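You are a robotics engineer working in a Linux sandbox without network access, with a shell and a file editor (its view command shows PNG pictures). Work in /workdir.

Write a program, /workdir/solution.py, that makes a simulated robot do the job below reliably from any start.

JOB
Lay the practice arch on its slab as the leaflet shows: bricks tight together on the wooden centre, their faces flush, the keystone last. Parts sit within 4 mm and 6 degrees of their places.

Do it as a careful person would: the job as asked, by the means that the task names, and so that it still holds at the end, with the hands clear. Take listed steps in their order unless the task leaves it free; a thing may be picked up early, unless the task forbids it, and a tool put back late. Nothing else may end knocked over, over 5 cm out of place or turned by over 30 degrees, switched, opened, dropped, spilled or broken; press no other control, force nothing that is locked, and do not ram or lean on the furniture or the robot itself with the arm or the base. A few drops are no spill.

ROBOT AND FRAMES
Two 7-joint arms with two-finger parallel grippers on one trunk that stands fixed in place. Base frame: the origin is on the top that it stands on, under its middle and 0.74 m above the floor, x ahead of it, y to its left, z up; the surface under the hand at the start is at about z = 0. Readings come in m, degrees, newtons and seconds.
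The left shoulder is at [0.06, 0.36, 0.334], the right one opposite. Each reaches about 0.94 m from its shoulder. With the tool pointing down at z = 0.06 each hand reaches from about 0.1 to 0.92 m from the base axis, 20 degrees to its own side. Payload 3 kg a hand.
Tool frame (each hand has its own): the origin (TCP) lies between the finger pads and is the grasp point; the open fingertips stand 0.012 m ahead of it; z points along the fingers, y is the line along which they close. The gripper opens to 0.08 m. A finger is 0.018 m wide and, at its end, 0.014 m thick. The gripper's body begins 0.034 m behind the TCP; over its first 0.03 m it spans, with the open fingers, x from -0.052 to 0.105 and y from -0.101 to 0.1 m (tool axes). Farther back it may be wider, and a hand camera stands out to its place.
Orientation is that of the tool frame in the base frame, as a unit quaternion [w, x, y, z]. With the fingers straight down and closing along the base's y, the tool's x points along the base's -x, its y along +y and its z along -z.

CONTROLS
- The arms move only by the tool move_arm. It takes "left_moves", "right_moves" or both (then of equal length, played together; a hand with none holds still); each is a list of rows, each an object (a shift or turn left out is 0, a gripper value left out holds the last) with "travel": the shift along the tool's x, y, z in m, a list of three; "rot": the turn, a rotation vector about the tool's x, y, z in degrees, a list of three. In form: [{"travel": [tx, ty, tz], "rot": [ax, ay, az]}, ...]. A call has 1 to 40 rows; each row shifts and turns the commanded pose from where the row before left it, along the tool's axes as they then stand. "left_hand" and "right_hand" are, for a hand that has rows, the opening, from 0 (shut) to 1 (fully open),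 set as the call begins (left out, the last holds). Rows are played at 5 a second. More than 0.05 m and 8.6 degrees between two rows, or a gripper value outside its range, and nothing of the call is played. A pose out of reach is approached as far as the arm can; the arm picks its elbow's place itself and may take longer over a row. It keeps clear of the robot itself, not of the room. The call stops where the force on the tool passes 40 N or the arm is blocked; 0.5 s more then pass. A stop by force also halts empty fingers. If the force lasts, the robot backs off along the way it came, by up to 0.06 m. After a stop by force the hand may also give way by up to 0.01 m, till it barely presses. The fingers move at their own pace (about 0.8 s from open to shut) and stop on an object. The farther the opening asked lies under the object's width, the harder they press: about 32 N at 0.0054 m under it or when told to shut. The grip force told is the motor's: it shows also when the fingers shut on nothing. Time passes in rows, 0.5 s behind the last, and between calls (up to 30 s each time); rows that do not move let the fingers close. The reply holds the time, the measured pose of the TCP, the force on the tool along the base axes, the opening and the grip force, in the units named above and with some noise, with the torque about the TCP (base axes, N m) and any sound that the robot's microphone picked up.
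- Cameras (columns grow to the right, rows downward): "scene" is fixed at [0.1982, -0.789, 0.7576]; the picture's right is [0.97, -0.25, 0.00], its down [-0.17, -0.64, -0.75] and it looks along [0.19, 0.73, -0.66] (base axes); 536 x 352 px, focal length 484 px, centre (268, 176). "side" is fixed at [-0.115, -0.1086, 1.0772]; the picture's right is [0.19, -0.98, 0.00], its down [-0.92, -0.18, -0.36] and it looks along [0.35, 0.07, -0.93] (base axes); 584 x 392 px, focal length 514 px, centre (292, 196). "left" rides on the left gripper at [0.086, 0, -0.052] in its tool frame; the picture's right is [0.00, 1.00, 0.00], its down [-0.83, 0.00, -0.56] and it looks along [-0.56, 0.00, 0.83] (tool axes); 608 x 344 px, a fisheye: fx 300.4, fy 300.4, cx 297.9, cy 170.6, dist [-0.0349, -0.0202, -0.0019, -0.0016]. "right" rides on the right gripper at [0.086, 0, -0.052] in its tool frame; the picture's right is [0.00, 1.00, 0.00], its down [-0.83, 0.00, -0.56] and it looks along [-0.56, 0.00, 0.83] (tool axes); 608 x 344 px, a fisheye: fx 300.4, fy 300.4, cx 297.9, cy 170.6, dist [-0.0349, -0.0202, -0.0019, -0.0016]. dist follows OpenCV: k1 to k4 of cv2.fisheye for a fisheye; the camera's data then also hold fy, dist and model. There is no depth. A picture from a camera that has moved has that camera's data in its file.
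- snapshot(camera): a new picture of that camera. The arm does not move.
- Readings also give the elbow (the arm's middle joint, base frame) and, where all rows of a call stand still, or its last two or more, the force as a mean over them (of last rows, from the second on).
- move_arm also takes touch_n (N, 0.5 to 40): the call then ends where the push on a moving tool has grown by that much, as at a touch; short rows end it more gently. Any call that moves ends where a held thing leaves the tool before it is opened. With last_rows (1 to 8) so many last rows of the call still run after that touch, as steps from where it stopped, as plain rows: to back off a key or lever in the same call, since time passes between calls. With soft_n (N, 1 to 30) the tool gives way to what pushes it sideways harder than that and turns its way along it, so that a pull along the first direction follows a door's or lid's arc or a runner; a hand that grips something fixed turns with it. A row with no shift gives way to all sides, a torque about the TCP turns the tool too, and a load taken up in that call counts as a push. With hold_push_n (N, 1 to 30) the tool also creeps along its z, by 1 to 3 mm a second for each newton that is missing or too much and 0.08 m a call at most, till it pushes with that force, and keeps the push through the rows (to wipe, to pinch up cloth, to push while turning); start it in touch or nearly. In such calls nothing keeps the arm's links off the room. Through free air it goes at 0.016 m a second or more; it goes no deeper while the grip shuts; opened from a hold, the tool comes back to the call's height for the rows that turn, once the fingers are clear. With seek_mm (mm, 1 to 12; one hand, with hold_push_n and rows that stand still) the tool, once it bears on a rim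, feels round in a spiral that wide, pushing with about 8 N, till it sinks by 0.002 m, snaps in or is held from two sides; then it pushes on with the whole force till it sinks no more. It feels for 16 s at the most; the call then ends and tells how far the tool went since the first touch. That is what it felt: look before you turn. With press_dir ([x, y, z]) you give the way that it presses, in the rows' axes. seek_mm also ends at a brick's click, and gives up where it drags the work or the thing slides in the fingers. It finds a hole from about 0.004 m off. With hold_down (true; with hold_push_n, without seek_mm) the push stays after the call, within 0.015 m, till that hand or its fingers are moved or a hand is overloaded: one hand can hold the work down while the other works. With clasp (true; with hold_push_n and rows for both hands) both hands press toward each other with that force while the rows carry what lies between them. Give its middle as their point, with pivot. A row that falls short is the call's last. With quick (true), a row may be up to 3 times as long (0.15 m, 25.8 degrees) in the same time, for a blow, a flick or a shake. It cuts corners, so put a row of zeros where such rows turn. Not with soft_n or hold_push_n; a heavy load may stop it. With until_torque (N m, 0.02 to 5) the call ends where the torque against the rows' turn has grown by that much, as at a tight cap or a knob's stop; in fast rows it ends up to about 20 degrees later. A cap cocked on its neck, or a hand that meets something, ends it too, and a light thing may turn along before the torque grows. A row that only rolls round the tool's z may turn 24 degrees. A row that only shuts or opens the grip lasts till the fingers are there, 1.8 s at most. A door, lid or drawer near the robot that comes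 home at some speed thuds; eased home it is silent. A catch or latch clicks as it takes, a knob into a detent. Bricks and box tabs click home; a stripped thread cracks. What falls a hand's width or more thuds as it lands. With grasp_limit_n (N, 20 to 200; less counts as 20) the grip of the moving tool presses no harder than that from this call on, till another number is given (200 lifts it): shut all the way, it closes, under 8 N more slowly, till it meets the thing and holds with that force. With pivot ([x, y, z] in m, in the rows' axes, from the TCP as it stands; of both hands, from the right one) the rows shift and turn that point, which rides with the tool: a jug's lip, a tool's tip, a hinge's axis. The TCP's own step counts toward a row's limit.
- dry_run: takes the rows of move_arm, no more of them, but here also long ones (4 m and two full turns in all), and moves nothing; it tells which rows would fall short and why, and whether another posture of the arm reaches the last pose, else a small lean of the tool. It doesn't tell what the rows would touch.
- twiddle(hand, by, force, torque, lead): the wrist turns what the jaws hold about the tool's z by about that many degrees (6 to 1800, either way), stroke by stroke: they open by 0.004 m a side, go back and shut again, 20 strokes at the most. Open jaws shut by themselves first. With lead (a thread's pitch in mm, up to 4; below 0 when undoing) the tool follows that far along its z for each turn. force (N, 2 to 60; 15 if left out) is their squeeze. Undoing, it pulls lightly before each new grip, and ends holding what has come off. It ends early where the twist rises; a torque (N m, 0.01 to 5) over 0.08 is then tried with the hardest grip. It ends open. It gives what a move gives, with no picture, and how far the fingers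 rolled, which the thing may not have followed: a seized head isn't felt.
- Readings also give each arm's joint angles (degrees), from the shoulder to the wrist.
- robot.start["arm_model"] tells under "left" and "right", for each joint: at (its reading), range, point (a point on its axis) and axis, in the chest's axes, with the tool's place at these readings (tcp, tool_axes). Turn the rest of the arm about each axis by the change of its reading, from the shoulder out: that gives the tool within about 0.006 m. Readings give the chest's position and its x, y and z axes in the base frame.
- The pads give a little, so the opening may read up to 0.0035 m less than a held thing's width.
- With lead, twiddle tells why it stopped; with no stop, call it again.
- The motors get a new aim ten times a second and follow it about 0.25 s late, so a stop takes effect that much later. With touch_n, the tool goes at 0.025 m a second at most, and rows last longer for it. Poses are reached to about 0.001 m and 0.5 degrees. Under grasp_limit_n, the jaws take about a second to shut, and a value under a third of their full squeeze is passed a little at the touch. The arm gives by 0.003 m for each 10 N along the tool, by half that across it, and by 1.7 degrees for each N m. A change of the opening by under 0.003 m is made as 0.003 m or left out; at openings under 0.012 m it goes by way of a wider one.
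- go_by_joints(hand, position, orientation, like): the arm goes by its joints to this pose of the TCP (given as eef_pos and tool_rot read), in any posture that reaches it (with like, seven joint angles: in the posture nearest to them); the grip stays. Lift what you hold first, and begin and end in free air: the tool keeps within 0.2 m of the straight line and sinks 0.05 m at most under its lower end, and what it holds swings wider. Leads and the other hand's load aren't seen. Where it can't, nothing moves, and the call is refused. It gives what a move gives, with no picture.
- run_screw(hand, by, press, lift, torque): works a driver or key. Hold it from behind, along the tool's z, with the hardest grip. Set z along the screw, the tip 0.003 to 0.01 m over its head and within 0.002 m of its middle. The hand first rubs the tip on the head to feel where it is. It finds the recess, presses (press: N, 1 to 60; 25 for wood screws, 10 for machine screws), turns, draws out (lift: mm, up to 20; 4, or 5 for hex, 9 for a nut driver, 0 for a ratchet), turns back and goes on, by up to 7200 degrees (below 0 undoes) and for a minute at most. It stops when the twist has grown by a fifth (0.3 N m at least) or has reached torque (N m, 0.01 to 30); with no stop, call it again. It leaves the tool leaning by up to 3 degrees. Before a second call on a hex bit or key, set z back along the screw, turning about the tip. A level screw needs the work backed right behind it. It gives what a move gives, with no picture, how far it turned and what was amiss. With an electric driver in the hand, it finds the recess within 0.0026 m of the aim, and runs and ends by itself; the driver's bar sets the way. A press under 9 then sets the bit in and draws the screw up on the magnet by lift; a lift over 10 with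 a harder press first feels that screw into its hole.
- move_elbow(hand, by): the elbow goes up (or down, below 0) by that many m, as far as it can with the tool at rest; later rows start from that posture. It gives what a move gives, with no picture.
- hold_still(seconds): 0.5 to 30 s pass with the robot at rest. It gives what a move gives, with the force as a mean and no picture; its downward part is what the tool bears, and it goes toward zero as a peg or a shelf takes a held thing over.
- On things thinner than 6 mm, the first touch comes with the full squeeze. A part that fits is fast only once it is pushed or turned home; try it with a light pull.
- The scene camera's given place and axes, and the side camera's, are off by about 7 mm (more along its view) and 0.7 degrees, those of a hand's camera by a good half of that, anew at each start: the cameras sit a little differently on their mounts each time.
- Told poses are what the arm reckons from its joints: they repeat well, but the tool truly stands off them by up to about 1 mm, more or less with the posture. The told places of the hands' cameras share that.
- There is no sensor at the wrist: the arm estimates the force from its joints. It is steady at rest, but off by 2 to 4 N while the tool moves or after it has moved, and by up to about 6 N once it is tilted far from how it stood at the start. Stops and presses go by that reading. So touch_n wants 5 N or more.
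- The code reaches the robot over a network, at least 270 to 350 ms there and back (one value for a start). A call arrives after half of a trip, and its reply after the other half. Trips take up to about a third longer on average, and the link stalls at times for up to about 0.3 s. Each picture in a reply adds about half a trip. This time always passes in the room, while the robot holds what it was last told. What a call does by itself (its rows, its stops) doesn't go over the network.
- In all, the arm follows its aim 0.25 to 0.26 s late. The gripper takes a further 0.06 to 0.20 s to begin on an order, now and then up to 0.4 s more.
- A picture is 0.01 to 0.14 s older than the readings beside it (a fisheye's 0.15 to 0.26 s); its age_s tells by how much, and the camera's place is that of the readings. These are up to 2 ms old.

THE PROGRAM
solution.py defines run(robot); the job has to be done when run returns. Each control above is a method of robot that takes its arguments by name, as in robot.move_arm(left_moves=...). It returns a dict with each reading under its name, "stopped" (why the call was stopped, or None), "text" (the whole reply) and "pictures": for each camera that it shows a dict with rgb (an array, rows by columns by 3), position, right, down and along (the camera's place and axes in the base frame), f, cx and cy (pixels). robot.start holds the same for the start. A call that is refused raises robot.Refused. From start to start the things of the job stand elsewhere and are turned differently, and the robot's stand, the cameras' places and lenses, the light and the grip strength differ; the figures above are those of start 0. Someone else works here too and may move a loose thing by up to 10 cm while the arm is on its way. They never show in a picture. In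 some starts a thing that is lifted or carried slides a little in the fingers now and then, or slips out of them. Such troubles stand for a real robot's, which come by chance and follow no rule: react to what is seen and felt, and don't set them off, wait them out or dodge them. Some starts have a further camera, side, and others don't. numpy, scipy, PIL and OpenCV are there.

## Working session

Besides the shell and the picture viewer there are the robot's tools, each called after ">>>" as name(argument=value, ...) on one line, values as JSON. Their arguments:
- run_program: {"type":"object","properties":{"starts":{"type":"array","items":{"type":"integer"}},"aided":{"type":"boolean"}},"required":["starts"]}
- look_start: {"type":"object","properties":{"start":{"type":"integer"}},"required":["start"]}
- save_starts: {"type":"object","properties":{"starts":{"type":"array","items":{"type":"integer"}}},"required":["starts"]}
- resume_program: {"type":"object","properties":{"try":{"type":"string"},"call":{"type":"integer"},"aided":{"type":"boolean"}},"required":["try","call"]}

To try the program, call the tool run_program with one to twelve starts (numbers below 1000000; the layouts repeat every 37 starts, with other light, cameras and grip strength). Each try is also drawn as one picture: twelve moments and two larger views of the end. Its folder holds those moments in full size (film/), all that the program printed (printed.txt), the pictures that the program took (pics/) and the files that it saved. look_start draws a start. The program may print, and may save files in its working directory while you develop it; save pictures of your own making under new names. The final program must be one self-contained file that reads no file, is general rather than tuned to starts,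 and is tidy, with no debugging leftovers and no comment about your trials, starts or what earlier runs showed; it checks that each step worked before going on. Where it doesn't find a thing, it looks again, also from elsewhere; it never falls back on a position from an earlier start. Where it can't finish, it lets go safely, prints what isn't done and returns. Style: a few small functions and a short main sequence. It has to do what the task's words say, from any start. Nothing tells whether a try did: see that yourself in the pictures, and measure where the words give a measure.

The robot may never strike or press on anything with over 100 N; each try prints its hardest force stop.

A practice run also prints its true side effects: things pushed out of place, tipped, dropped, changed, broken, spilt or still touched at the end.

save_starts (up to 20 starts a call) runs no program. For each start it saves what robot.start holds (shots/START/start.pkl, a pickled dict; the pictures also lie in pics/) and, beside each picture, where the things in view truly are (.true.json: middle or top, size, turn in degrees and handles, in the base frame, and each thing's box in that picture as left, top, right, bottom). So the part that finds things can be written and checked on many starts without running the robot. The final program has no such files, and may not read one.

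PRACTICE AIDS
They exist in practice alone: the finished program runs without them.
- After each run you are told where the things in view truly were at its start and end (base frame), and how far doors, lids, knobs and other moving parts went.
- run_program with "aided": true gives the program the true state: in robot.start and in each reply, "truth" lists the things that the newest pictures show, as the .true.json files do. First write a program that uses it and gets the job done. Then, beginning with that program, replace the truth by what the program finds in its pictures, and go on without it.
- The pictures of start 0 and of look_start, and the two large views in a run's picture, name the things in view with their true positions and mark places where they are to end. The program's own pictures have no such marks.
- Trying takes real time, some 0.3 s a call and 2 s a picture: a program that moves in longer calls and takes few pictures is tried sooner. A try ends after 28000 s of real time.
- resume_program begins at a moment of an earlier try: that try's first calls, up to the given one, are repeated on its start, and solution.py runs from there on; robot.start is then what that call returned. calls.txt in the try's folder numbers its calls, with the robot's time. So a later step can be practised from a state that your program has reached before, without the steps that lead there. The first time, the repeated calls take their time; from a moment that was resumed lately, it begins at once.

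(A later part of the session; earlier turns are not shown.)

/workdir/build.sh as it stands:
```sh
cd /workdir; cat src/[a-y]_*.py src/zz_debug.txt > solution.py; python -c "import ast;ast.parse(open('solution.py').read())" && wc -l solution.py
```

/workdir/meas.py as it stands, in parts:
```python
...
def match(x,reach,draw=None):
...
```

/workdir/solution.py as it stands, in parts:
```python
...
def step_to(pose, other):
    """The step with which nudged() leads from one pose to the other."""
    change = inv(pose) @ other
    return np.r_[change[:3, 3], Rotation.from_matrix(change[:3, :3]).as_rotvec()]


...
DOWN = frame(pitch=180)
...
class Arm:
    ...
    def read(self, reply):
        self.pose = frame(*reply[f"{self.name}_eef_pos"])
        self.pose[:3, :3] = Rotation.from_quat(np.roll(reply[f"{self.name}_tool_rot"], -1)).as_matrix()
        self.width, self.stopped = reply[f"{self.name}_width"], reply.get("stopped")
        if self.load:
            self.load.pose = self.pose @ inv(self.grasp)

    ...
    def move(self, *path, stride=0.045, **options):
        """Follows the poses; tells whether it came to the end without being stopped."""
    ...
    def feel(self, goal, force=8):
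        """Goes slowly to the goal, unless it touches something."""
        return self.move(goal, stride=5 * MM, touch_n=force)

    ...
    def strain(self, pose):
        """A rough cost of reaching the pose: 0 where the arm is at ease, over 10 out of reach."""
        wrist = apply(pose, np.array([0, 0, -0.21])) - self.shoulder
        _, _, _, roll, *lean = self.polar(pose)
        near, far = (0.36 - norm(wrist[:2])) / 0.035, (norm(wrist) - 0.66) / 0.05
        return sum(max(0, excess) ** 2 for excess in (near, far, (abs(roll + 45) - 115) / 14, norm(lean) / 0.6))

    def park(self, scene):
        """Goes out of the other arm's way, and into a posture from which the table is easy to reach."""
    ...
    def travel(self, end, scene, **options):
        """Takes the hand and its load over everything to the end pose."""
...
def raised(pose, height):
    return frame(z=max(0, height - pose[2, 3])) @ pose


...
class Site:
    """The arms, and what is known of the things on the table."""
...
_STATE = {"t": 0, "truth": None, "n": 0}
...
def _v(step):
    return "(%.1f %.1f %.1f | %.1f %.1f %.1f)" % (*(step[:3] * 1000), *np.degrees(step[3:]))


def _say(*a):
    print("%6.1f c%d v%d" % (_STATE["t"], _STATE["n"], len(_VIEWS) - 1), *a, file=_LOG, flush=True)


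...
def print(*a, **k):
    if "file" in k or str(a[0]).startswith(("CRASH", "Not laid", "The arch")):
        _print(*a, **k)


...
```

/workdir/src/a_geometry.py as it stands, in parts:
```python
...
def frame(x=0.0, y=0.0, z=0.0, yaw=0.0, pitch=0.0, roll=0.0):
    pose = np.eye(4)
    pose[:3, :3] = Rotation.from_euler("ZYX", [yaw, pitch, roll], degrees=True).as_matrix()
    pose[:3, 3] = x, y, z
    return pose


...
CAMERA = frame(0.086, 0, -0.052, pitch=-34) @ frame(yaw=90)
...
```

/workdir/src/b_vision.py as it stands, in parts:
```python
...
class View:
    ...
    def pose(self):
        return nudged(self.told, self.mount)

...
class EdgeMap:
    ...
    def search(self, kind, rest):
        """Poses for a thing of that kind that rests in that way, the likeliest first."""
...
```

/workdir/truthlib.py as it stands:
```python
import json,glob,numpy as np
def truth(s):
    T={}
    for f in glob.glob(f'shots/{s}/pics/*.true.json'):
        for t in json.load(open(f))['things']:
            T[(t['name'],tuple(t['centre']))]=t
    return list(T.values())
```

```bash
cd /workdir && cat > lg.sh <<'E'
# brief log: lg.sh RUN [from] [to] [width]
python - "$@" <<'P'
import sys,re
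a=sys.argv; out=[]; dry=0
for l in open(f'/workdir/runs/{a[1]}/log.txt'):
    l=re.sub(' +',' ',l.strip()); m=re.match(r'([\d.]+) (c\d+) (v-?\d+) (.*)',l)
    if not m: out.append(l); continue
    t,c,v,r=m.groups()
    if r.startswith('dry:'):
        dry+=1; last=re.search(r'\((row.*?);',r); continue
    if r.startswith(('RELEASED','SEATED')):
        n=[float(x) for x in re.findall(r'-?\d+\.\d',r)]
        if sum(x*x for x in n[:3])**.5<2.2 and sum(x*x for x in n[3:])**.5<3: continue
    elif r.startswith('refit'):
        n=[float(x) for x in re.findall(r'-?\d+\.\d+',r)]
        if n[6]>0.45 and sum(x*x for x in n[:3])**.5<3 and sum(x*x for x in n[3:6])**.5<4: continue
    elif r.startswith('STOP'):
        if 'changed by as much' in r: continue
        r=re.sub(r'stopped in row \d+ \(\w+ hand\): |; the commanded pose.*?(?=\[)','',r)
    elif r.startswith('PLAN'):
        if t=='0.0': continue
        r=re.sub(r"grasp | x \[.*|lean/pitch |cost |[(',)]|(?<=\[) | (?=\])|\.(?=[ \]])",'',r); r=re.sub(r'(?<=[ \[-])0\.','.',r)
        if dry: r+=f' ({dry} dry: {last and last.group(1)})'
        dry=0
    elif r.startswith('found'): r=r.replace('array','').replace("'",'')
    elif not r.startswith(('TROUBLE','CRASH','real','NOTE')): continue
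    out.append(f'{c} {v} {r}')
w=int(a[4]) if len(a)>4 else 170
print('\n'.join(o[:w] for o in out[int(a[2]) if len(a)>2 else 0:int(a[3]) if len(a)>3 else 999]))
P
E
sh lg.sh 011_start1 0 45; echo; sh lg.sh 011_start28 0 60
```

```text
c43 v9 PLAN right centre [.468 -.005 0] -> [.364 -.049 .027] centre 0 1.2 [0 0 50] [0 8]
c74 v16 PLAN left pier [.487 .292 0] -> [.358 .073 .027] pier -1 2.2 [-22 0 30] [0 -0]
c105 v23 PLAN right pier [.566 -.304 0] -> [.369 -.17 .027] pier 1 7.2 [-22 0 30] [0 -16]
c137 v30 PLAN right skewback [.453 -.284 0] -> [.358 .073 .061] skewback -1 .8 [10 0 26] [0 -8]
c168 v37 PLAN right skewback [.132 .027 0] -> [.368 -.169 .061] skewback 1 1.8 [10 0 26] [0 -0]
c200 v44 PLAN left brick [.222 -.074 0] -> [.36 .024 .069] brick -3 .9 [0 0 40] [0 -8]
c233 v51 PLAN right brick [.215 .135 0] -> [.367 -.121 .069] brick 3 3.4 [0 0 40] [0 8] (1 dry: row 9: the arm would meet the other arm)
c259 v57 SEATED brick (-0.0 1.5 3.9 | -0.2 -0.6 -0.0)
c260 v57 TROUBLE the brick did not go home
c272 v60 refit centre (2.1 -0.5 -2.3 | 0.4 0.9 -0.0) rating 0.65 n1 [0.71 0.64] [ 47. 281.] z 25.3
c272 v60 RELEASED centre (2.5 0.1 -1.8 | 0.6 0.4 -0.2)
c272 v60 found [] missing before []
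c273 v60 PLAN right brick [.389 -.1 .222] -> [.46 -.32 0] None .5 [1 1 41] [1 7]
c285 v62 PLAN right centre [.364 -.051 .025] -> [.363 -.049 .027] centre 0 .0 [0 0 50] [0 -0]
c310 v68 SEATED centre (0.6 0.9 36.9 | -0.2 -0.8 -0.6)
c311 v68 TROUBLE the centre did not go home
c325 v71 refit pier (0.6 -0.4 -0.3 | 0.2 0.1 0.5) rating 0.32 n1 [0. 0.64] [ 2. 85.] z 27.5
c325 v71 refit brick (-0.3 0.2 -0.2 | 0.8 1.7 0.6) rating 0.27 n1 [0.66 0.15] [45. 66.] z 67.4
c325 v71 found [] missing before [pier, brick]
c326 v71 PLAN right centre [.393 -.105 .214] -> [.363 -.048 .027] centre 0 .0 [1 1 49] [-0 -0]
c337 v74 SEATED centre (0.1 0.5 37.3 | 0.4 0.1 -0.3)
c338 v74 TROUBLE the centre did not go home
c351 v77 found [] missing before [pier, brick]
c352 v77 PLAN right centre [.393 -.104 .217] -> [.364 -.048 .027] centre 0 .0 [1 1 49] [-0 -1]
c364 v80 SEATED centre (-0.3 0.3 37.2 | 0.5 -0.2 -0.5)
c365 v80 TROUBLE the centre did not go home
c379 v83 found [] missing before [pier, brick]
c380 v83 PLAN right centre [.393 -.105 .216] -> [.363 -.048 .027] centre 0 .0 [1 1 49] [0 -1]
c392 v86 SEATED centre (-0.0 1.4 37.1 | 0.5 -0.2 -0.3)
c393 v86 TROUBLE the centre did not go home
c393 v86 CRASH Traceback (most recent call last):
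File "solution.py", line 1052, in run
if not advance(site):
~~~~~~~^^^^^^
File "solution.py", line 1040, in advance
(lay if plan.place else set_down)(site, plan)
~~~~~~~~~~~~~~~~~~~~~~~~~~~~~~~~~^^^^^^^^^^^^
File "solution.py", line 997, in lay
raise Trouble(f"the {part.kind} did not go home", slab.middle)
<run_path>.Trouble: the centre did not go home

During handling of the above exception, another exception occurred:

Traceback (most recent call last):
File "solution.py", line 1173, in run

c42 v9 PLAN left centre [.457 -.013 0] -> [.341 -.033 .027] centre 0 .0 [0 0 50] [0 0]
c73 v16 PLAN right pier [.531 -.289 0] -> [.349 -.155 .027] pier 1 2.2 [-22 0 30] [0 -0]
c97 v22 SEATED pier (-1.2 0.7 34.1 | 0.1 -0.2 0.2)
c98 v22 TROUBLE the pier did not go home
c112 v25 found [] missing before []
c113 v25 PLAN right pier [.38 -.105 .239] -> [.348 -.154 .026] pier 1 .3 [-22 1 30] [-0 1]
c133 v29 PLAN left pier [.386 .265 0] -> [.333 .088 .027] pier -1 3.8 [-22 0 30] [0 -0]
c164 v36 PLAN right skewback [.375 -.329 0] -> [.349 -.155 .06] skewback 1 1.7 [10 0 26] [0 16]
c177 v39 STOP right the held thing left the tool[-2.0, 1.4, 0.4] w 0.0008 []
c177 v39 TROUBLE the skewback has slipped from the fingers
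c194 v42 found [(skewback, ([ 0.397, -0.301, 0.019]), ([0., 0., 1.]))] missing before [skewback]
c195 v42 PLAN right skewback [.397 -.301 0] -> [.349 -.154 .061] skewback 1 .4 [10 0 26] [0 -0]
c227 v49 PLAN right skewback [.268 .235 0] -> [.333 .088 .061] skewback -1 3.6 [22 0 33] [0 8] (1 dry: row 9: the arm would meet the other arm)
c237 v51 STOP right the held thing left the tool[-3.1, -1.6, 0.5] w 0.0196 []
c237 v51 TROUBLE the skewback has slipped from the fingers
c257 v54 found [(skewback, ([0.264, 0.231, 0.019]), ([0., 0., 1.]))] missing before [skewback]
c260 v54 PLAN right skewback [.264 .231 0] -> [.333 .088 .061] skewback -1 4.1 [10 0 33] [0 8] (2 dry: row 9: the arm would meet the other arm)
c292 v61 PLAN right brick [.172 .059 0] -> [.335 .039 .069] brick -3 1.2 [0 0 40] [0 -8]
c325 v68 PLAN left brick [.197 -.076 -0] -> [.345 -.105 .069] brick 3 1.6 [0 0 40] [0 8]
c336 v71 refit brick (1.5 0.4 -8.1 | 0.8 1.3 -0.0) rating 0.12 n8 [0.2 0.17] [30. 47.] z 41.7
c336 v71 TROUBLE the brick is not seen in the fingers
c357 v74 found [(brick, ([ 0.15 , -0.114, 0.023]), ([0., 1., 0.]))] missing before [brick]
c360 v74 PLAN right brick [.128 -.006 0] -> [.344 -.105 .068] brick 3 7.0 [0 0 40] [0 -8] (2 dry: row 10: the arm would meet the other arm)
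c393 v81 PLAN right brick [.293 .33 0] -> [.338 .018 .083] brick -2 1.7 [0 0 40] [0 -8]
c407 v84 STOP right the held thing left the tool[-2.2, -0.1, -1.3] w 0.0 ['heard: thud']
c407 v84 TROUBLE the brick has slipped from the fingers
c427 v87 found [(brick, ([0.266, 0.328, 0.016]), ([ 1. , -0. , 0.1]))] missing before [brick]
c428 v87 PLAN right brick [.192 -.171 -0] -> [.338 .018 .083] brick -2 8.2 [0 0 49] [0 -24]
c446 v91 STOP right the held thing left the tool[-2.4, -0.9, -2.1] w 0.0 ['heard: thud']
c446 v91 TROUBLE the brick has slipped from the fingers
c464 v94 refit centre (0.1 0.2 -0.3 | 0.1 0.2 0.1) rating 0.40 n1 [0. 0.75] [ 1. 322.] z 27.8
c464 v94 refit pier (0.0 -0.3 0.3 | 0.1 -0.4 0.1) rating 0.30 n1 [0.16 0.68] [32. 92.] z 28.2
c464 v94 found [(brick, ([ 0.246, -0.128, 0.028]), ([-0., 0., -1.]))] missing before [centre, pier, brick]
c464 v94 PLAN none
c505 v104 found [(centre, ([ 0.362, -0.929, 0.08 ]), ([1., 0., 0.]))] missing before [centre, pier]
c529 v104 PLAN none (24 dry: row 4: the arm is stretched)
c571 v114 refit pier (1.3 4.1 0.5 | 1.6 0.3 0.1) rating 0.45 n1 [0.44 0.47] [ 63. 164.] z 27.2
c571 v114 RELEASED pier (0.1 4.4 0.3 | 1.3 0.7 0.4)
c571 v114 found [] missing before [pier]
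c595 v114 PLAN none (24 dry: row 4: the arm is stretched)
c636 v124 refit centre (-0.0 2.1 -3.5 | -0.0 -0.0 -0.0) rating 0.18 n1 [0.3 0.16] [ 40. 192.] z 80.1
c636 v124 RELEASED pier (0.8 6.5 0.7 | 1.8 1.2 0.4)
c636 v124 found [(centre, ([ 0.397, -0.889, 0.08 ]), ([-1., 0., 0.]))] missing before [centre, pier]
c657 v124 PLAN none (21 dry: row 4: the arm is stretched)
c657 v124 real 1455 cpu 221
```

```bash
cd /workdir && for r in 011_start24 011_start28 011_start1; do echo $r; grep -E "mv .* w 0.04[56]|left the tool|not seen|PLAN [lr]" runs/$r/log.txt | awk '/PLAN/{g=1; k=$6; next} /mv/{if(g){printf "%s grip t=%s F=%s; ", k,$1,$12; g=0}; next} {printf "\n   LOST t=%s %s row %s\n",$1,$2,$9}'; echo; done; grep -B14 "SEATED brick (-0.0 1.5" runs/011_start1/log.txt | cut -c1-150 | tail -9; grep -B3 "SEATED pier (-1.2" runs/011_start28/log.txt | cut -c1-150;  grep -B3 "SEATED pier (-0.9" runs/011_start24/log.txt | cut -c1-150; sed -n '170,178p;232,238p;400,408p;438,447p' runs/011_start28/calls.txt | cut -c1-60 | paste - - - -
```

```text
011_start24
centre grip t=137.0 F=23.5; pier grip t=196.3 F=22.7; pier grip t=262.3 F=23.4; pier grip t=297.5 F=22.2; skewback grip t=364.3 F=23.1; skewback grip t=421.1 F=23.1; brick grip t=476.3 F=23.5; 
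   LOST t=478.0 c235 row 3
brick grip t=534.3 F=23.0; brick grip t=595.6 F=22.8; brick grip t=659.6 F=23.1; brick grip t=721.7 F=22.8; brick grip t=793.1 F=22.8; 
   LOST t=800.6 c401 row 6

011_start28
centre grip t=130.6 F=24.1; pier grip t=183.0 F=24.5; pier grip t=247.8 F=23.6; pier grip t=284.4 F=23.9; skewback grip t=346.4 F=24.1; 
   LOST t=352.3 c177 row 3
skewback grip t=408.4 F=24.2; skewback grip t=464.1 F=24.2; 
   LOST t=465.8 c237 row 3
skewback grip t=534.4 F=24.1; brick grip t=593.8 F=23.9; brick grip t=655.0 F=23.8; 
   LOST t=657.7 c336 row seen
brick grip t=734.4 F=24.4; brick grip t=794.5 F=24.0; 
   LOST t=800.8 c407 row 5
brick grip t=871.1 F=23.6; 
   LOST t=888.7 c446 row 5

011_start1
centre grip t=138.8 F=39.4; pier grip t=192.3 F=38.8; pier grip t=249.4 F=39.2; skewback grip t=308.7 F=38.7; skewback grip t=369.5 F=39.2; brick grip t=428.2 F=39.0; brick grip t=496.5 F=38.9; brick grip t=562.3 F=38.5; centre grip t=593.4 F=39.0; 
 515.6 c255 v56 refit slab (-0.0 -0.4 -0.2 | -0.1 -0.0 -0.1) rating 0.62 n1 [0.39 0.66] [ 44. 304.] z -0.3
 515.6 c255 v56 AIM brick (-0.9 -0.7 63.0 | 0.2 -0.3 0.6)
 519.5 c256 v56    mv right F [-1.3, 1.8, 1.4] w 0.0458 38.6 q [  -4    0   35  159   81   27 -137] elbow z 0.65
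 520.9 c258 v57    truth arch brick [0.369, -0.148, 0.099] -88.0 39
 520.9 c258 v57 refit brick (0.8 -0.2 -0.2 | -0.8 -0.8 -0.2) rating 0.60 n8 [0.75 0.58] [15. 24.] z 77.6
 520.9 c258 v57 refit slab (0.2 -0.0 0.3 | -0.1 -0.0 -0.1) rating 0.59 n1 [0.35 0.65] [ 64. 368.] z -0.0
 520.9 c258 v57 AIM brick (0.1 0.4 11.7 | -0.7 -0.8 -0.2)
 524.0 c259 v57    STOP right stopped in row 3 (right hand): the force on the tool changed by as much as was asked; the commanded pose now lies on the
 524.0 c259 v57 SEATED brick (-0.0 1.5 3.9 | -0.2 -0.6 -0.0)
 204.4 c96 v22 refit slab (-0.4 -0.1 -0.0 | -0.0 -0.0 -0.0) rating 0.69 n1 [0.65 0.72] [185. 410.] z -0.3
 204.4 c96 v22 AIM pier (0.3 -0.1 67.3 | -0.1 0.4 -0.3)
 207.7 c97 v22    STOP right stopped in row 9 (right hand): the force on the tool changed by as much as was asked; the commanded pose now lies on the 
 207.7 c97 v22 SEATED pier (-1.2 0.7 34.1 | 0.1 -0.2 0.2)
 218.9 c97 v22 refit slab (0.3 0.0 -0.0 | -0.0 0.0 -0.0) rating 0.73 n1 [0.69 0.75] [176. 413.] z 0.5
 218.9 c97 v22 AIM pier (0.3 -0.2 68.2 | -0.1 0.0 0.2)
 222.4 c98 v22    STOP right stopped in row 10 (right hand): the force on the tool changed by as much as was asked; the commanded pose now lies on the
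 222.4 c98 v22 SEATED pier (-0.9 -0.4 28.4 | -0.1 0.2 0.1)
170 341.4 s snapshot	171 344.0 s move_arm	172 346.4 s move_arm	173 347.8 s move_arm
174 349.1 s hold_still	175 349.5 s snapshot	176 351.0 s move_arm	177 352.3 s move_arm
178 354.4 s move_arm	232 457.9 s move_arm	233 459.3 s hold_still	234 459.6 s snapshot
235 462.5 s move_arm	236 464.1 s move_arm	237 465.8 s move_arm	238 467.9 s move_arm
400 789.9 s snapshot	401 792.8 s move_arm	402 794.5 s move_arm	403 795.9 s move_arm
404 797.2 s hold_still	405 797.6 s snapshot	406 799.1 s move_arm	407 800.8 s move_arm
408 802.9 s move_arm	438 872.6 s move_arm	439 873.9 s hold_still	440 874.2 s snapshot
441 875.8 s move_arm	442 883.6 s move_arm	443 885.0 s hold_still	444 885.3 s snapshot
445 886.9 s move_arm	446 888.7 s move_arm	447 891.0 s move_arm	
```

```bash
cd /workdir && cat > t12.py <<'E'
from dev import *
import sys
for d in sys.argv[1:]:
    L=pickle.load(open(f'runs/{d}/log.pkl','rb'))['views']; line=[]; print(d)
    for i,v in enumerate(L):
        h=v['hand']; w=v['reading'][h+'_width']; F=v.get('fits',[])
        if w<0.05 and F and F[0][0]!='slab' and len(F)<3:
            p=v['pic']; cam=frame(*p['position']); cam[:3,:3]=np.c_[p['right'],p['down'],p['along']]; tool=cam@inv(CAMERA)
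            g=inv(F[0][2])@tool
            line.append('%.1f,%.1f,%.1f'%(g[0,3]*1e3,g[2,3]*1e3,np.degrees(np.arcsin(g[0,2])))); k=F[0][0]
        elif w>0.05 and line: print(' ',k,' | '.join(line)); line=[]
E
python t12.py 011_start24 011_start28 011_start1
```

```text
011_start24
  centre -0.6,50.0,-0.5 | -0.6,50.1,-0.3 | -0.7,50.1,-0.4 | -0.7,50.0,-0.5
  pier -21.1,30.5,0.5 | -21.3,31.1,3.4 | -21.3,31.2,3.2 | -21.2,31.2,3.2 | -21.5,30.9,4.6 | -21.5,31.0,4.7 | -21.5,31.0,4.7
  pier -22.3,29.3,-0.0 | -22.2,29.3,0.0 | -22.2,29.4,-0.0 | -22.2,29.4,-0.1
  skewback 10.2,25.8,16.0 | 10.3,25.9,15.9 | 10.2,25.8,16.1 | 10.2,25.8,16.1
  skewback 21.0,33.3,-0.1 | 21.2,33.3,-0.6 | 20.9,33.2,0.3 | 20.7,33.3,0.6
  brick 0.0,40.0,8.2 | 0.2,39.7,7.7 | 0.1,40.0,8.2 | -0.1,39.9,7.7
  brick 0.2,40.0,-8.2 | 0.0,40.0,-8.3 | 0.1,40.1,-8.2 | 0.0,40.0,-8.0
  brick -0.0,39.0,8.1 | -0.1,39.0,8.1 | -0.1,39.2,8.4 | -0.1,39.1,8.7
  brick 0.3,40.1,-0.7 | -0.0,40.2,-1.2 | 0.2,40.1,-0.5 | 0.2,40.1,-0.5
  brick -0.8,39.5,-16.3
011_start28
  centre -0.3,49.4,-0.4 | -0.3,49.4,-0.5 | -0.3,49.3,-0.5 | -0.3,49.3,-0.5
  pier -21.5,30.0,0.3 | -21.5,30.0,0.4 | -21.5,30.0,0.6 | -21.5,30.1,0.6 | -21.5,29.9,-1.2 | -21.4,29.9,-1.3 | -21.4,30.0,-1.4
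  pier -21.7,29.5,0.5 | -21.7,29.6,0.5 | -21.8,29.8,2.7 | -21.8,29.9,2.7
  skewback 10.4,25.2,16.0
  skewback 10.1,26.3,0.2 | 10.2,26.4,0.1 | 10.2,26.4,-0.1 | 10.3,26.5,-0.1
  skewback 10.9,33.7,8.0 | 10.9,33.7,8.0 | 10.9,33.8,7.6 | 10.9,33.8,7.7
  brick -0.4,40.6,-7.9 | -0.2,40.8,-8.5 | -0.2,40.7,-7.9 | -0.2,40.7,-8.0
  brick -2.0,48.0,9.3
  brick -0.5,39.0,-8.1 | -0.5,39.0,-8.0 | -0.4,39.0,-8.0
  brick 0.4,39.6,-7.7
  brick -0.4,47.9,-23.8 | -0.7,47.9,-23.4
011_start1
  centre 0.4,50.6,7.8 | 0.4,50.9,7.6 | 0.5,50.5,8.2 | 0.5,50.2,8.5
  pier -21.9,30.6,0.3 | -21.8,30.6,0.2 | -21.8,30.6,0.3 | -21.9,30.6,0.3
  pier -21.7,30.2,-15.9 | -21.6,30.2,-15.9 | -21.6,30.1,-15.5 | -21.5,30.3,-15.8
  skewback 8.2,26.6,-5.6 | 8.2,26.6,-5.7 | 8.6,26.2,-7.7 | 8.5,26.3,-7.2
  skewback 10.7,26.0,0.6 | 10.7,25.9,0.5 | 11.0,26.0,0.7 | 11.0,26.2,0.4
  brick -0.1,40.7,-7.9 | -0.2,40.7,-8.2 | -0.1,40.9,-8.8 | 0.0,40.8,-8.5
  brick 0.3,40.5,8.4 | 0.6,40.2,8.0 | 1.4,40.8,7.4 | 0.8,41.0,6.7 | 0.6,40.1,7.5
```

```bash
cd /workdir && cat > exp.txt <<'E'


def _run(robot):
    site = Site(robot)
    for arm in site.arms:
        arm.move(raised(arm.pose, 0.38))
    for arm in site.arms:
        arm.park([])
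    for arm in site.arms:
        for x, y, yaw, pitch in ((0.33, 0.14, 90, 0), (0.33, -0.14, -90, 0), (0.33, 0.08, -90, 30), (0.36, -0.1, 90, -30)):
            top = frame(x, y * arm.side, 0.30, yaw=yaw * arm.side, pitch=pitch) @ DOWN
            if arm.strain(top) > 6:
                continue
            arm.travel(top @ frame(z=-0.05), [])
            arm.travel(top, [])
            line = [_v(step_to(top, arm.pose))]
            for depth, opts in ((0.008, 1), (0.042, 1), (0.076, 1), (0.076, 1), (0.076, 0)):
                goal = top @ frame(z=depth)
                r = arm.feel(goal, 10) if opts else arm.move(goal)
                e1 = _v(step_to(goal, arm.pose))
                arm.read(robot.hold_still(seconds=0.5))
                line.append(e1 + ("" if r else "STOP") + ">" + _v(step_to(goal, arm.pose))[:15] + str(_STATE["last"][arm.name + "_wrist_force"]))
            _say("EXP", arm.name, x, y, yaw, pitch, "\n   " + "\n   ".join(line))
        arm.park([])
E
sh build.sh; cat exp.txt >> solution.py
```

```text
1181 solution.py
```

>>> run_program(starts=[28], aided=true)

```text
start 28: the program ran to its end; ended at 111 s after 62 calls; force stops 0; side effects: none; picture: runs/012_start28/film.png
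truly, at the start (base frame, m): arch slab middle [0.342, -0.034, 0.045], turned -86.0 degrees; arch centre middle [0.459, -0.014, 0.034], turned -89.0 degrees; pier brick middle [0.387, 0.265, 0.017], turned -130.0 degrees; skewback middle [0.269, 0.235, 0.019], turned -171.0 degrees; pier brick middle [0.533, -0.29, 0.017], turned -107.0 degrees; skewback middle [0.377, -0.33, 0.019], turned -96.0 degrees; arch brick middle [0.129, -0.007, 0.028], turned 73.0 degrees; arch brick middle [0.172, 0.059, 0.028], turned 9.0 degrees; arch brick middle [0.293, 0.33, 0.028], turned -52.0 degrees; arch brick middle [0.193, -0.169, 0.028], turned 57.0 degrees; arch brick middle [0.198, -0.077, 0.028], turned 118.0 degrees; arch brick middle [0.544, -0.185, 0.028], turned -110.0 degrees; keystone middle [0.233, -0.332, 0.036], turned 17.0 degrees; leaflet middle [0.637, 0.075, 0.133], turned -93.0 degrees
truly, at the end (base frame, m): arch slab middle [0.342, -0.034, 0.045], turned -86.0 degrees; arch centre middle [0.459, -0.014, 0.034], turned -89.0 degrees; pier brick middle [0.387, 0.265, 0.017], turned -130.0 degrees; skewback middle [0.269, 0.235, 0.019], turned -171.0 degrees; pier brick middle [0.533, -0.29, 0.017], turned -107.0 degrees; skewback middle [0.377, -0.33, 0.019], turned -96.0 degrees; arch brick middle [0.129, -0.007, 0.028], turned 73.0 degrees; arch brick middle [0.172, 0.059, 0.028], turned 9.0 degrees; arch brick middle [0.293, 0.33, 0.028], turned -52.0 degrees; arch brick middle [0.193, -0.169, 0.028], turned 57.0 degrees; arch brick middle [0.198, -0.077, 0.028], turned 118.0 degrees; arch brick middle [0.544, -0.185, 0.028], turned -110.0 degrees; keystone middle [0.233, -0.332, 0.036], turned 17.0 degrees; mould plate middle [0.352, 0.715,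 0.049], turned -90.0 degrees; mould wall middle [0.459, 0.84, 0.025], turned -88.0 degrees; mould wall middle [0.467, 0.59, 0.025], turned 92.0 degrees
0 troubles:
```

```bash
cd /workdir && grep -v " mv " runs/012_start28/log.txt | cut -c1-120
```

```text
  39.7 c20 v-1 EXP left 0.33 -0.14 -90 0 
   (-0.8 -0.6 0.0 | 0.2 -0.1 -0.1)
   (0.1 1.3 -0.2 | 0.2 -0.1 -0.1)>(0.1 1.2 -0.4 |[-1.5, 0.3, 1.8]
   (-0.1 -0.3 -0.2 | -0.3 0.0 0.0)>(0.0 -0.2 -0.4 [-2.2, 0.8, 1.1]
   (-0.3 -0.5 0.3 | 0.2 -0.1 0.0)>(-0.3 -0.6 0.1 [-1.3, 2.2, 0.0]
   (-0.1 0.5 0.3 | -0.3 0.0 0.0)>(-0.1 0.3 0.3 |[-3.6, 3.1, 0.4]
   (0.1 -0.1 -0.0 | 0.2 -0.1 0.0)>(0.2 0.1 0.1 | [-2.1, 4.3, 0.4]
  57.4 c32 v-1 EXP left 0.33 0.08 -90 30 
   (0.7 -0.2 -0.2 | 0.1 0.4 -0.1)
   (-0.3 0.3 0.3 | 0.1 0.3 -0.1)>(-0.2 0.3 0.2 |[0.5, 1.3, -1.4]
   (-0.1 0.7 -0.2 | 0.0 -0.2 -0.1)>(-0.0 0.8 -0.3 [-0.8, 0.6, -1.6]
   (-0.6 -0.1 -0.2 | 0.0 -0.2 -0.1)>(-0.3 0.2 -0.2 [-0.2, 2.6, -0.6]
   (0.7 0.0 0.2 | -0.1 0.3 0.4)>(0.5 0.1 0.0 | [-0.8, 3.7, 0.1]
   (-0.5 -0.7 -0.5 | 0.1 0.3 -0.2)>(-0.3 -0.5 -0.3[-1.1, 1.1, -2.3]
  86.4 c47 v-1 EXP right 0.33 -0.14 -90 0 
   (-0.2 0.1 -0.3 | -0.0 -0.2 0.2)
   (0.5 0.2 0.2 | -0.0 -0.3 0.2)>(0.5 0.2 -0.1 |[-2.6, 0.2, 1.0]
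   (0.1 0.1 0.7 | -0.1 0.1 -0.2)>(0.1 0.0 0.4 | [-1.1, 0.9, -0.5]
   (0.0 -0.2 -0.0 | -0.1 0.1 -0.2)>(0.0 -0.2 -0.1 [-2.3, 0.1, -1.1]
   (0.0 -0.2 -0.0 | -0.1 0.1 -0.2)>(0.0 -0.2 -0.0 [-2.5, 0.1, -1.0]
   (0.0 0.8 -0.2 | 0.1 0.1 0.3)>(0.0 0.7 -0.2 |[-2.3, -0.3, -1.1]
 104.3 c59 v-1 EXP right 0.33 0.08 -90 30 
   (0.4 -0.4 0.0 | 0.1 0.4 0.1)
   (0.4 0.2 -0.4 | 0.1 0.3 0.1)>(0.5 0.1 -0.2 |[0.0, -0.4, -0.6]
   (-0.8 -0.3 0.2 | 0.2 -0.1 -0.4)>(-0.8 -0.3 0.0 [-1.0, 1.4, -1.1]
   (0.1 0.6 0.8 | 0.0 -0.2 -0.0)>(0.2 0.4 0.4 | [-0.9, -0.1, -1.4]
   (0.2 0.4 0.4 | -0.0 -0.2 0.1)>(0.2 0.4 0.4 | [-1.0, -0.2, -1.5]
   (0.0 -0.3 0.3 | -0.0 -0.2 0.1)>(0.1 -0.3 0.5 |[-0.9, 0.0, -1.8]
 111.2 c62 v-1 real 86 cpu 1
```

```bash
cd /workdir && sh build.sh && wc -l src/* && cat src/a_geometry.py
```

```text
1181 solution.py
  219 src/a_geometry.py
  248 src/b_vision.py
  134 src/c_arm.py
  189 src/d_plan.py
  272 src/e_job.py
  119 src/zz_debug.txt
 1181 total
"""Lays the practice arch on its slab: centre, piers, skewbacks, bricks in pairs, keystone.

Things are modelled as convex solids and located by fitting their edges to pictures from the
hand cameras. Lengths are in metres, angles in degrees, poses are 4 x 4 matrices.
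"""
import contextlib
import functools
import heapq
import itertools
from collections import Counter, namedtuple

import cv2
import numpy as np
from numpy.linalg import inv, norm
from scipy.linalg import block_diag
from scipy.ndimage import maximum_filter
from scipy.spatial import ConvexHull, KDTree
from scipy.spatial.transform import Rotation

MM = 0.001


# ---------------------------------------------------------------- poses and shapes

def frame(x=0.0, y=0.0, z=0.0, yaw=0.0, pitch=0.0, roll=0.0):
    pose = np.eye(4)
    pose[:3, :3] = Rotation.from_euler("ZYX", [yaw, pitch, roll], degrees=True).as_matrix()
    pose[:3, 3] = x, y, z
    return pose


def apply(pose, points):
    return points @ pose[:3, :3].T + pose[:3, 3]


def nudged(pose, step):
    """The pose after a shift and a turn (radians), both along its own axes."""
    change = frame(*step[:3])
    change[:3, :3] = Rotation.from_rotvec(step[3:]).as_matrix()
    return pose @ change


def step_to(pose, other):
    """The step with which nudged() leads from one pose to the other."""
    change = inv(pose) @ other
    return np.r_[change[:3, 3], Rotation.from_matrix(change[:3, :3]).as_rotvec()]


def apart(pose, other):
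    """Distance and angle between two poses."""
    step = step_to(pose, other)
    return norm(step[:3]), np.degrees(norm(step[3:]))


def unit(vectors):
    return vectors / (norm(vectors, axis=-1, keepdims=True) + 1e-12)


def prism(outline, y0, y1):
    return np.array([(x, y, z) for y in (y0, y1) for x, z in outline]) * MM


def block(x0, x1, y0, y1, z0, z1):
    return prism([(x0, z0), (x1, z0), (x1, z1), (x0, z1)], y0, y1)


def ring(x, radius, z, count=16):
    angle = np.arange(count) * 2 * np.pi / count
    return np.c_[x + radius * np.cos(angle), radius * np.sin(angle), np.full(count, z)] * MM


class Shape:
    """Convex solids with points along their edges, each with its direction and two face normals."""

    def __init__(self, solids, rims=(), spacing=3 * MM):
        self.corners, self.planes, edges = np.vstack(solids), [], []
        for corners in solids:
            hull = ConvexHull(corners)
            self.planes.append(np.unique(hull.equations.round(7), axis=0))
            for i, k in np.ndindex(hull.neighbors.shape):
                j = hull.neighbors[i, k]
                first, second = hull.equations[[i, j], :3]
                if j > i and first @ second < 1 - 1e-6:
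                    edges.append((*corners[np.delete(hull.simplices[i], k)], first, second))
        for rim, normal in rims:
            edges += [(a, b, normal, normal) for a, b in zip(rim, np.roll(rim, 1, 0))]
        samples = []
        for a, b, first, second in edges:
            count = max(1, round(norm(b - a) / spacing))
            samples += [(a + (b - a) * (i + 0.5) / count, unit(b - a), first, second) for i in range(count)]
        self.points, self.along, self.first, self.second = np.array(samples).transpose(1, 0, 2)
        bend = (self.first * self.second).sum(1)
        self.rim = bend > 1 - 1e-9
        self.rounded = (bend > 0.9) & ~self.rim
        self.groove = (bend > 0.95) & ~self.rim  # shows only from close by
        self.probes = np.vstack([self.points, self.corners, *(corners.mean(0) for corners in solids)])
        self.middle = (self.corners.min(0) + self.corners.max(0)) / 2
        self.radius = norm(self.corners - self.middle, axis=1).max()

    def distance(self, points):
        """A lower bound of the distance to the nearest of the points; negative if one is inside."""
        points = points[norm(points - self.middle, axis=1) < self.radius + 0.03]
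        return min((points @ p[:, :3].T + p[:, 3]).max(1).min(initial=0.03) for p in self.planes)

    def hides(self, points, eye):
        hidden = np.zeros(len(points), bool)
        for planes in self.planes:
            rate = (eye - points) @ planes[:, :3].T + 1e-15
            reach = -(points @ planes[:, :3].T + planes[:, 3] + 0.4 * MM) / rate
            hidden |= np.where(rate < 0, reach, 0).max(1, initial=0) < np.where(rate > 0, reach, 1).min(1, initial=1)
        return hidden


def brick_shape(outline, hole=False):
    top = max(z for _, z in outline)
    rims = [(ring(19, 6, top), (0, 0, 1)), (ring(19, 6, 0), (0, 0, -1))] if hole else []
    return Shape([prism(outline, -22.85, 22.85)], rims)


def slab_shape():
    solids = [block(-171.8, 171.8, -54.6, 54.6, 0, 26.4)]
    for s in (1, -1):
        solids += [block(s * 161.2, s * 166.4, -19.5, 19.5, 26.4, 82.5), block(-59.8, 59.8, s * 26.6, s * 30.6, 26.4, 32.8),
                   np.vstack([ring(s * 140, 5.1, 26.4), ring(s * 140, 5.1, 85.3), ring(s * 140, 3.4, 89.2)])]
    return Shape(solids, spacing=4 * MM)


@functools.cache
def finger_shape(width_mm):
    outlines = [(0, 12), (14, 12), (16, -8), (0, -8)], [(0, -8), (16, -8), (27, -26), (27, -36), (0, -36)]
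    return Shape([np.array([(x, s * (width_mm / 2 + y), z) for x in (-10.5, 10.5) for y, z in outline]) * MM
                  for s in (1, -1) for outline in outlines])


HAND = Shape([
    prism([(-19, -34), (19, -34), (32, -90), (32, -112), (-32, -112), (-32, -90)], -102, 102),
    block(-52, -20, -18, 18, -85, -45),
    prism([(78, -43), (108, -43), (108, -78), (25, -110), (25, -90)], -13, 13),
    block(-40, 40, 0, 90, -150, -110),
    np.vstack([ring(0, 47, -100, 10), ring(0, 47, -260, 10)]),
], spacing=5 * MM)
CAMERA = frame(0.086, 0, -0.052, pitch=-34) @ frame(yaw=90)
DOWN = frame(pitch=180)

WEDGE = 90 / 7
CROWN = [(115.8 * np.sin(a), 115.8 * np.cos(a) - 48) for a in np.radians(WEDGE * np.arange(-2.5, 3))]
SHAPES = {
    "slab": slab_shape(),
    "leaflet": Shape([prism([(-96, 4), (53, 266), (54, 265), (-95, 3)], -210, 210)], spacing=8 * MM),
    "stand": Shape([prism([(-98, 0), (53, 267), (100, 0)], -211, 211)], spacing=8 * MM),
    "wall": Shape([block(110, 300, -1200, 1200, 0, 1000)], spacing=1),
    "pillar": Shape([np.vstack([ring(0, 72, 0, 12), ring(0, 72, 400, 12)])], spacing=0.04),
    "centre": brick_shape([(-80.15, 0), (80.15, 0), (-80.15, 35.1), (80.15, 35.1)] + CROWN),
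    "pier": brick_shape([(-38.8, 0), (38.8, 0), (38.8, 34), (-38.8, 34)], hole=True),
    "skewback": brick_shape([(-38.6, 0), (38.6, 0), (38.6, 38.5), (0, 38.5)], hole=True),
    "brick": brick_shape([(-12.8, 0), (12.8, 0), (19.05, 55), (-19.05, 55)]),
    "keystone": brick_shape([(-12.8, 0), (12.8, 0), (20.85, 71), (-20.85, 71)]),
}
TWO_WAY = ("slab", "centre", "brick", "keystone")  # the same after half a turn about the vertical
HUES = {  # log(red / green), log(green / blue)
    "slab": (0.04, 0.07), "leaflet": (0.04, 0.08), "centre": (0.28, 0.38), "pier": (0.2, 0.21),
    "skewback": (0.18, 0.33), "brick": (0.65, 0.32), "keystone": (0.04, 0.08),
}


def lying(kind, pitch, roll):
    """The pose of a part that is tipped that way and lies on the table over the origin."""
    pose = frame(pitch=pitch, roll=roll)
    corners = apply(pose, SHAPES[kind].corners)
    return frame(*-(corners.min(0) + corners.max(0))[:2] / 2, -corners[:, 2].min()) @ pose


RESTS = {kind: [lying(kind, *tip) for tip in [(0, 0), *tips]] for kind, tips in {  # ever farther from upright
    "slab": [], "centre": [(90, 0), (-90, 0), (180, 0), (0, 90)], "pier": [(90, 0), (-90, 0), (0, 90)],
    "skewback": [(90, 0), (180, 0), (0, 90), (0, -90), (-135, 0)],
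    "brick": [(83.5, 0), (-83.5, 0), (0, 90), (180, 0)], "keystone": [(83.5, 0), (-83.5, 0), (0, 90), (180, 0)],
}.items()}
RESTS["leaflet"] = [np.eye(4)]

BED = frame(z=0.0268)
PLACES = {  # (kind, number counted from the middle) -> pose in the slab's frame
    ("centre", 0): BED,
    **{(kind, side): BED @ frame(yaw=90 - 90 * side) @ frame(0.121, 0, z)
       for kind, z in (("pier", 0), ("skewback", 0.034)) for side in (1, -1)},
    **{("brick" if number else "keystone", number): BED @ frame(z=-0.048, pitch=number * WEDGE) @ frame(z=0.1152)
       for number in (3, -3, 2, -2, 1, -1, 0)},
}
STEPS = [list(step) for _, step in itertools.groupby(PLACES, lambda place: (place[0], abs(place[1])))]


class Thing:
    def __init__(self, kind, pose):
        self.kind, self.shape, self.pose = kind, SHAPES[kind], pose
        self.riders = []  # what has been laid on it
        self.place, self.askew, self.lays = None, False, 0

    @property
    def middle(self):
        return apply(self.pose, self.shape.middle)

    def move_to(self, pose):
        for rider in self.riders:
            rider.pose = pose @ inv(self.pose) @ rider.pose
        self.pose = pose

    def off(self, pose):
        """How far its middle is from where it would be at that pose, and by what angle it is turned."""
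        return norm(apply(pose, self.shape.middle) - self.middle), apart(pose, self.pose)[1]


def clearance(shape, pose, things):
    """How near a shape at that pose comes to the things, up to 3 cm; negative if they overlap."""
    gaps = [0.03]
    for thing in things:
        if norm(apply(pose, shape.middle) - thing.middle) < shape.radius + thing.shape.radius + 0.03:
            into = inv(thing.pose) @ pose
            gaps.append(thing.shape.distance(apply(into, shape.probes)))
            gaps.append(shape.distance(apply(inv(into), thing.shape.probes)))
    return min(gaps)
```

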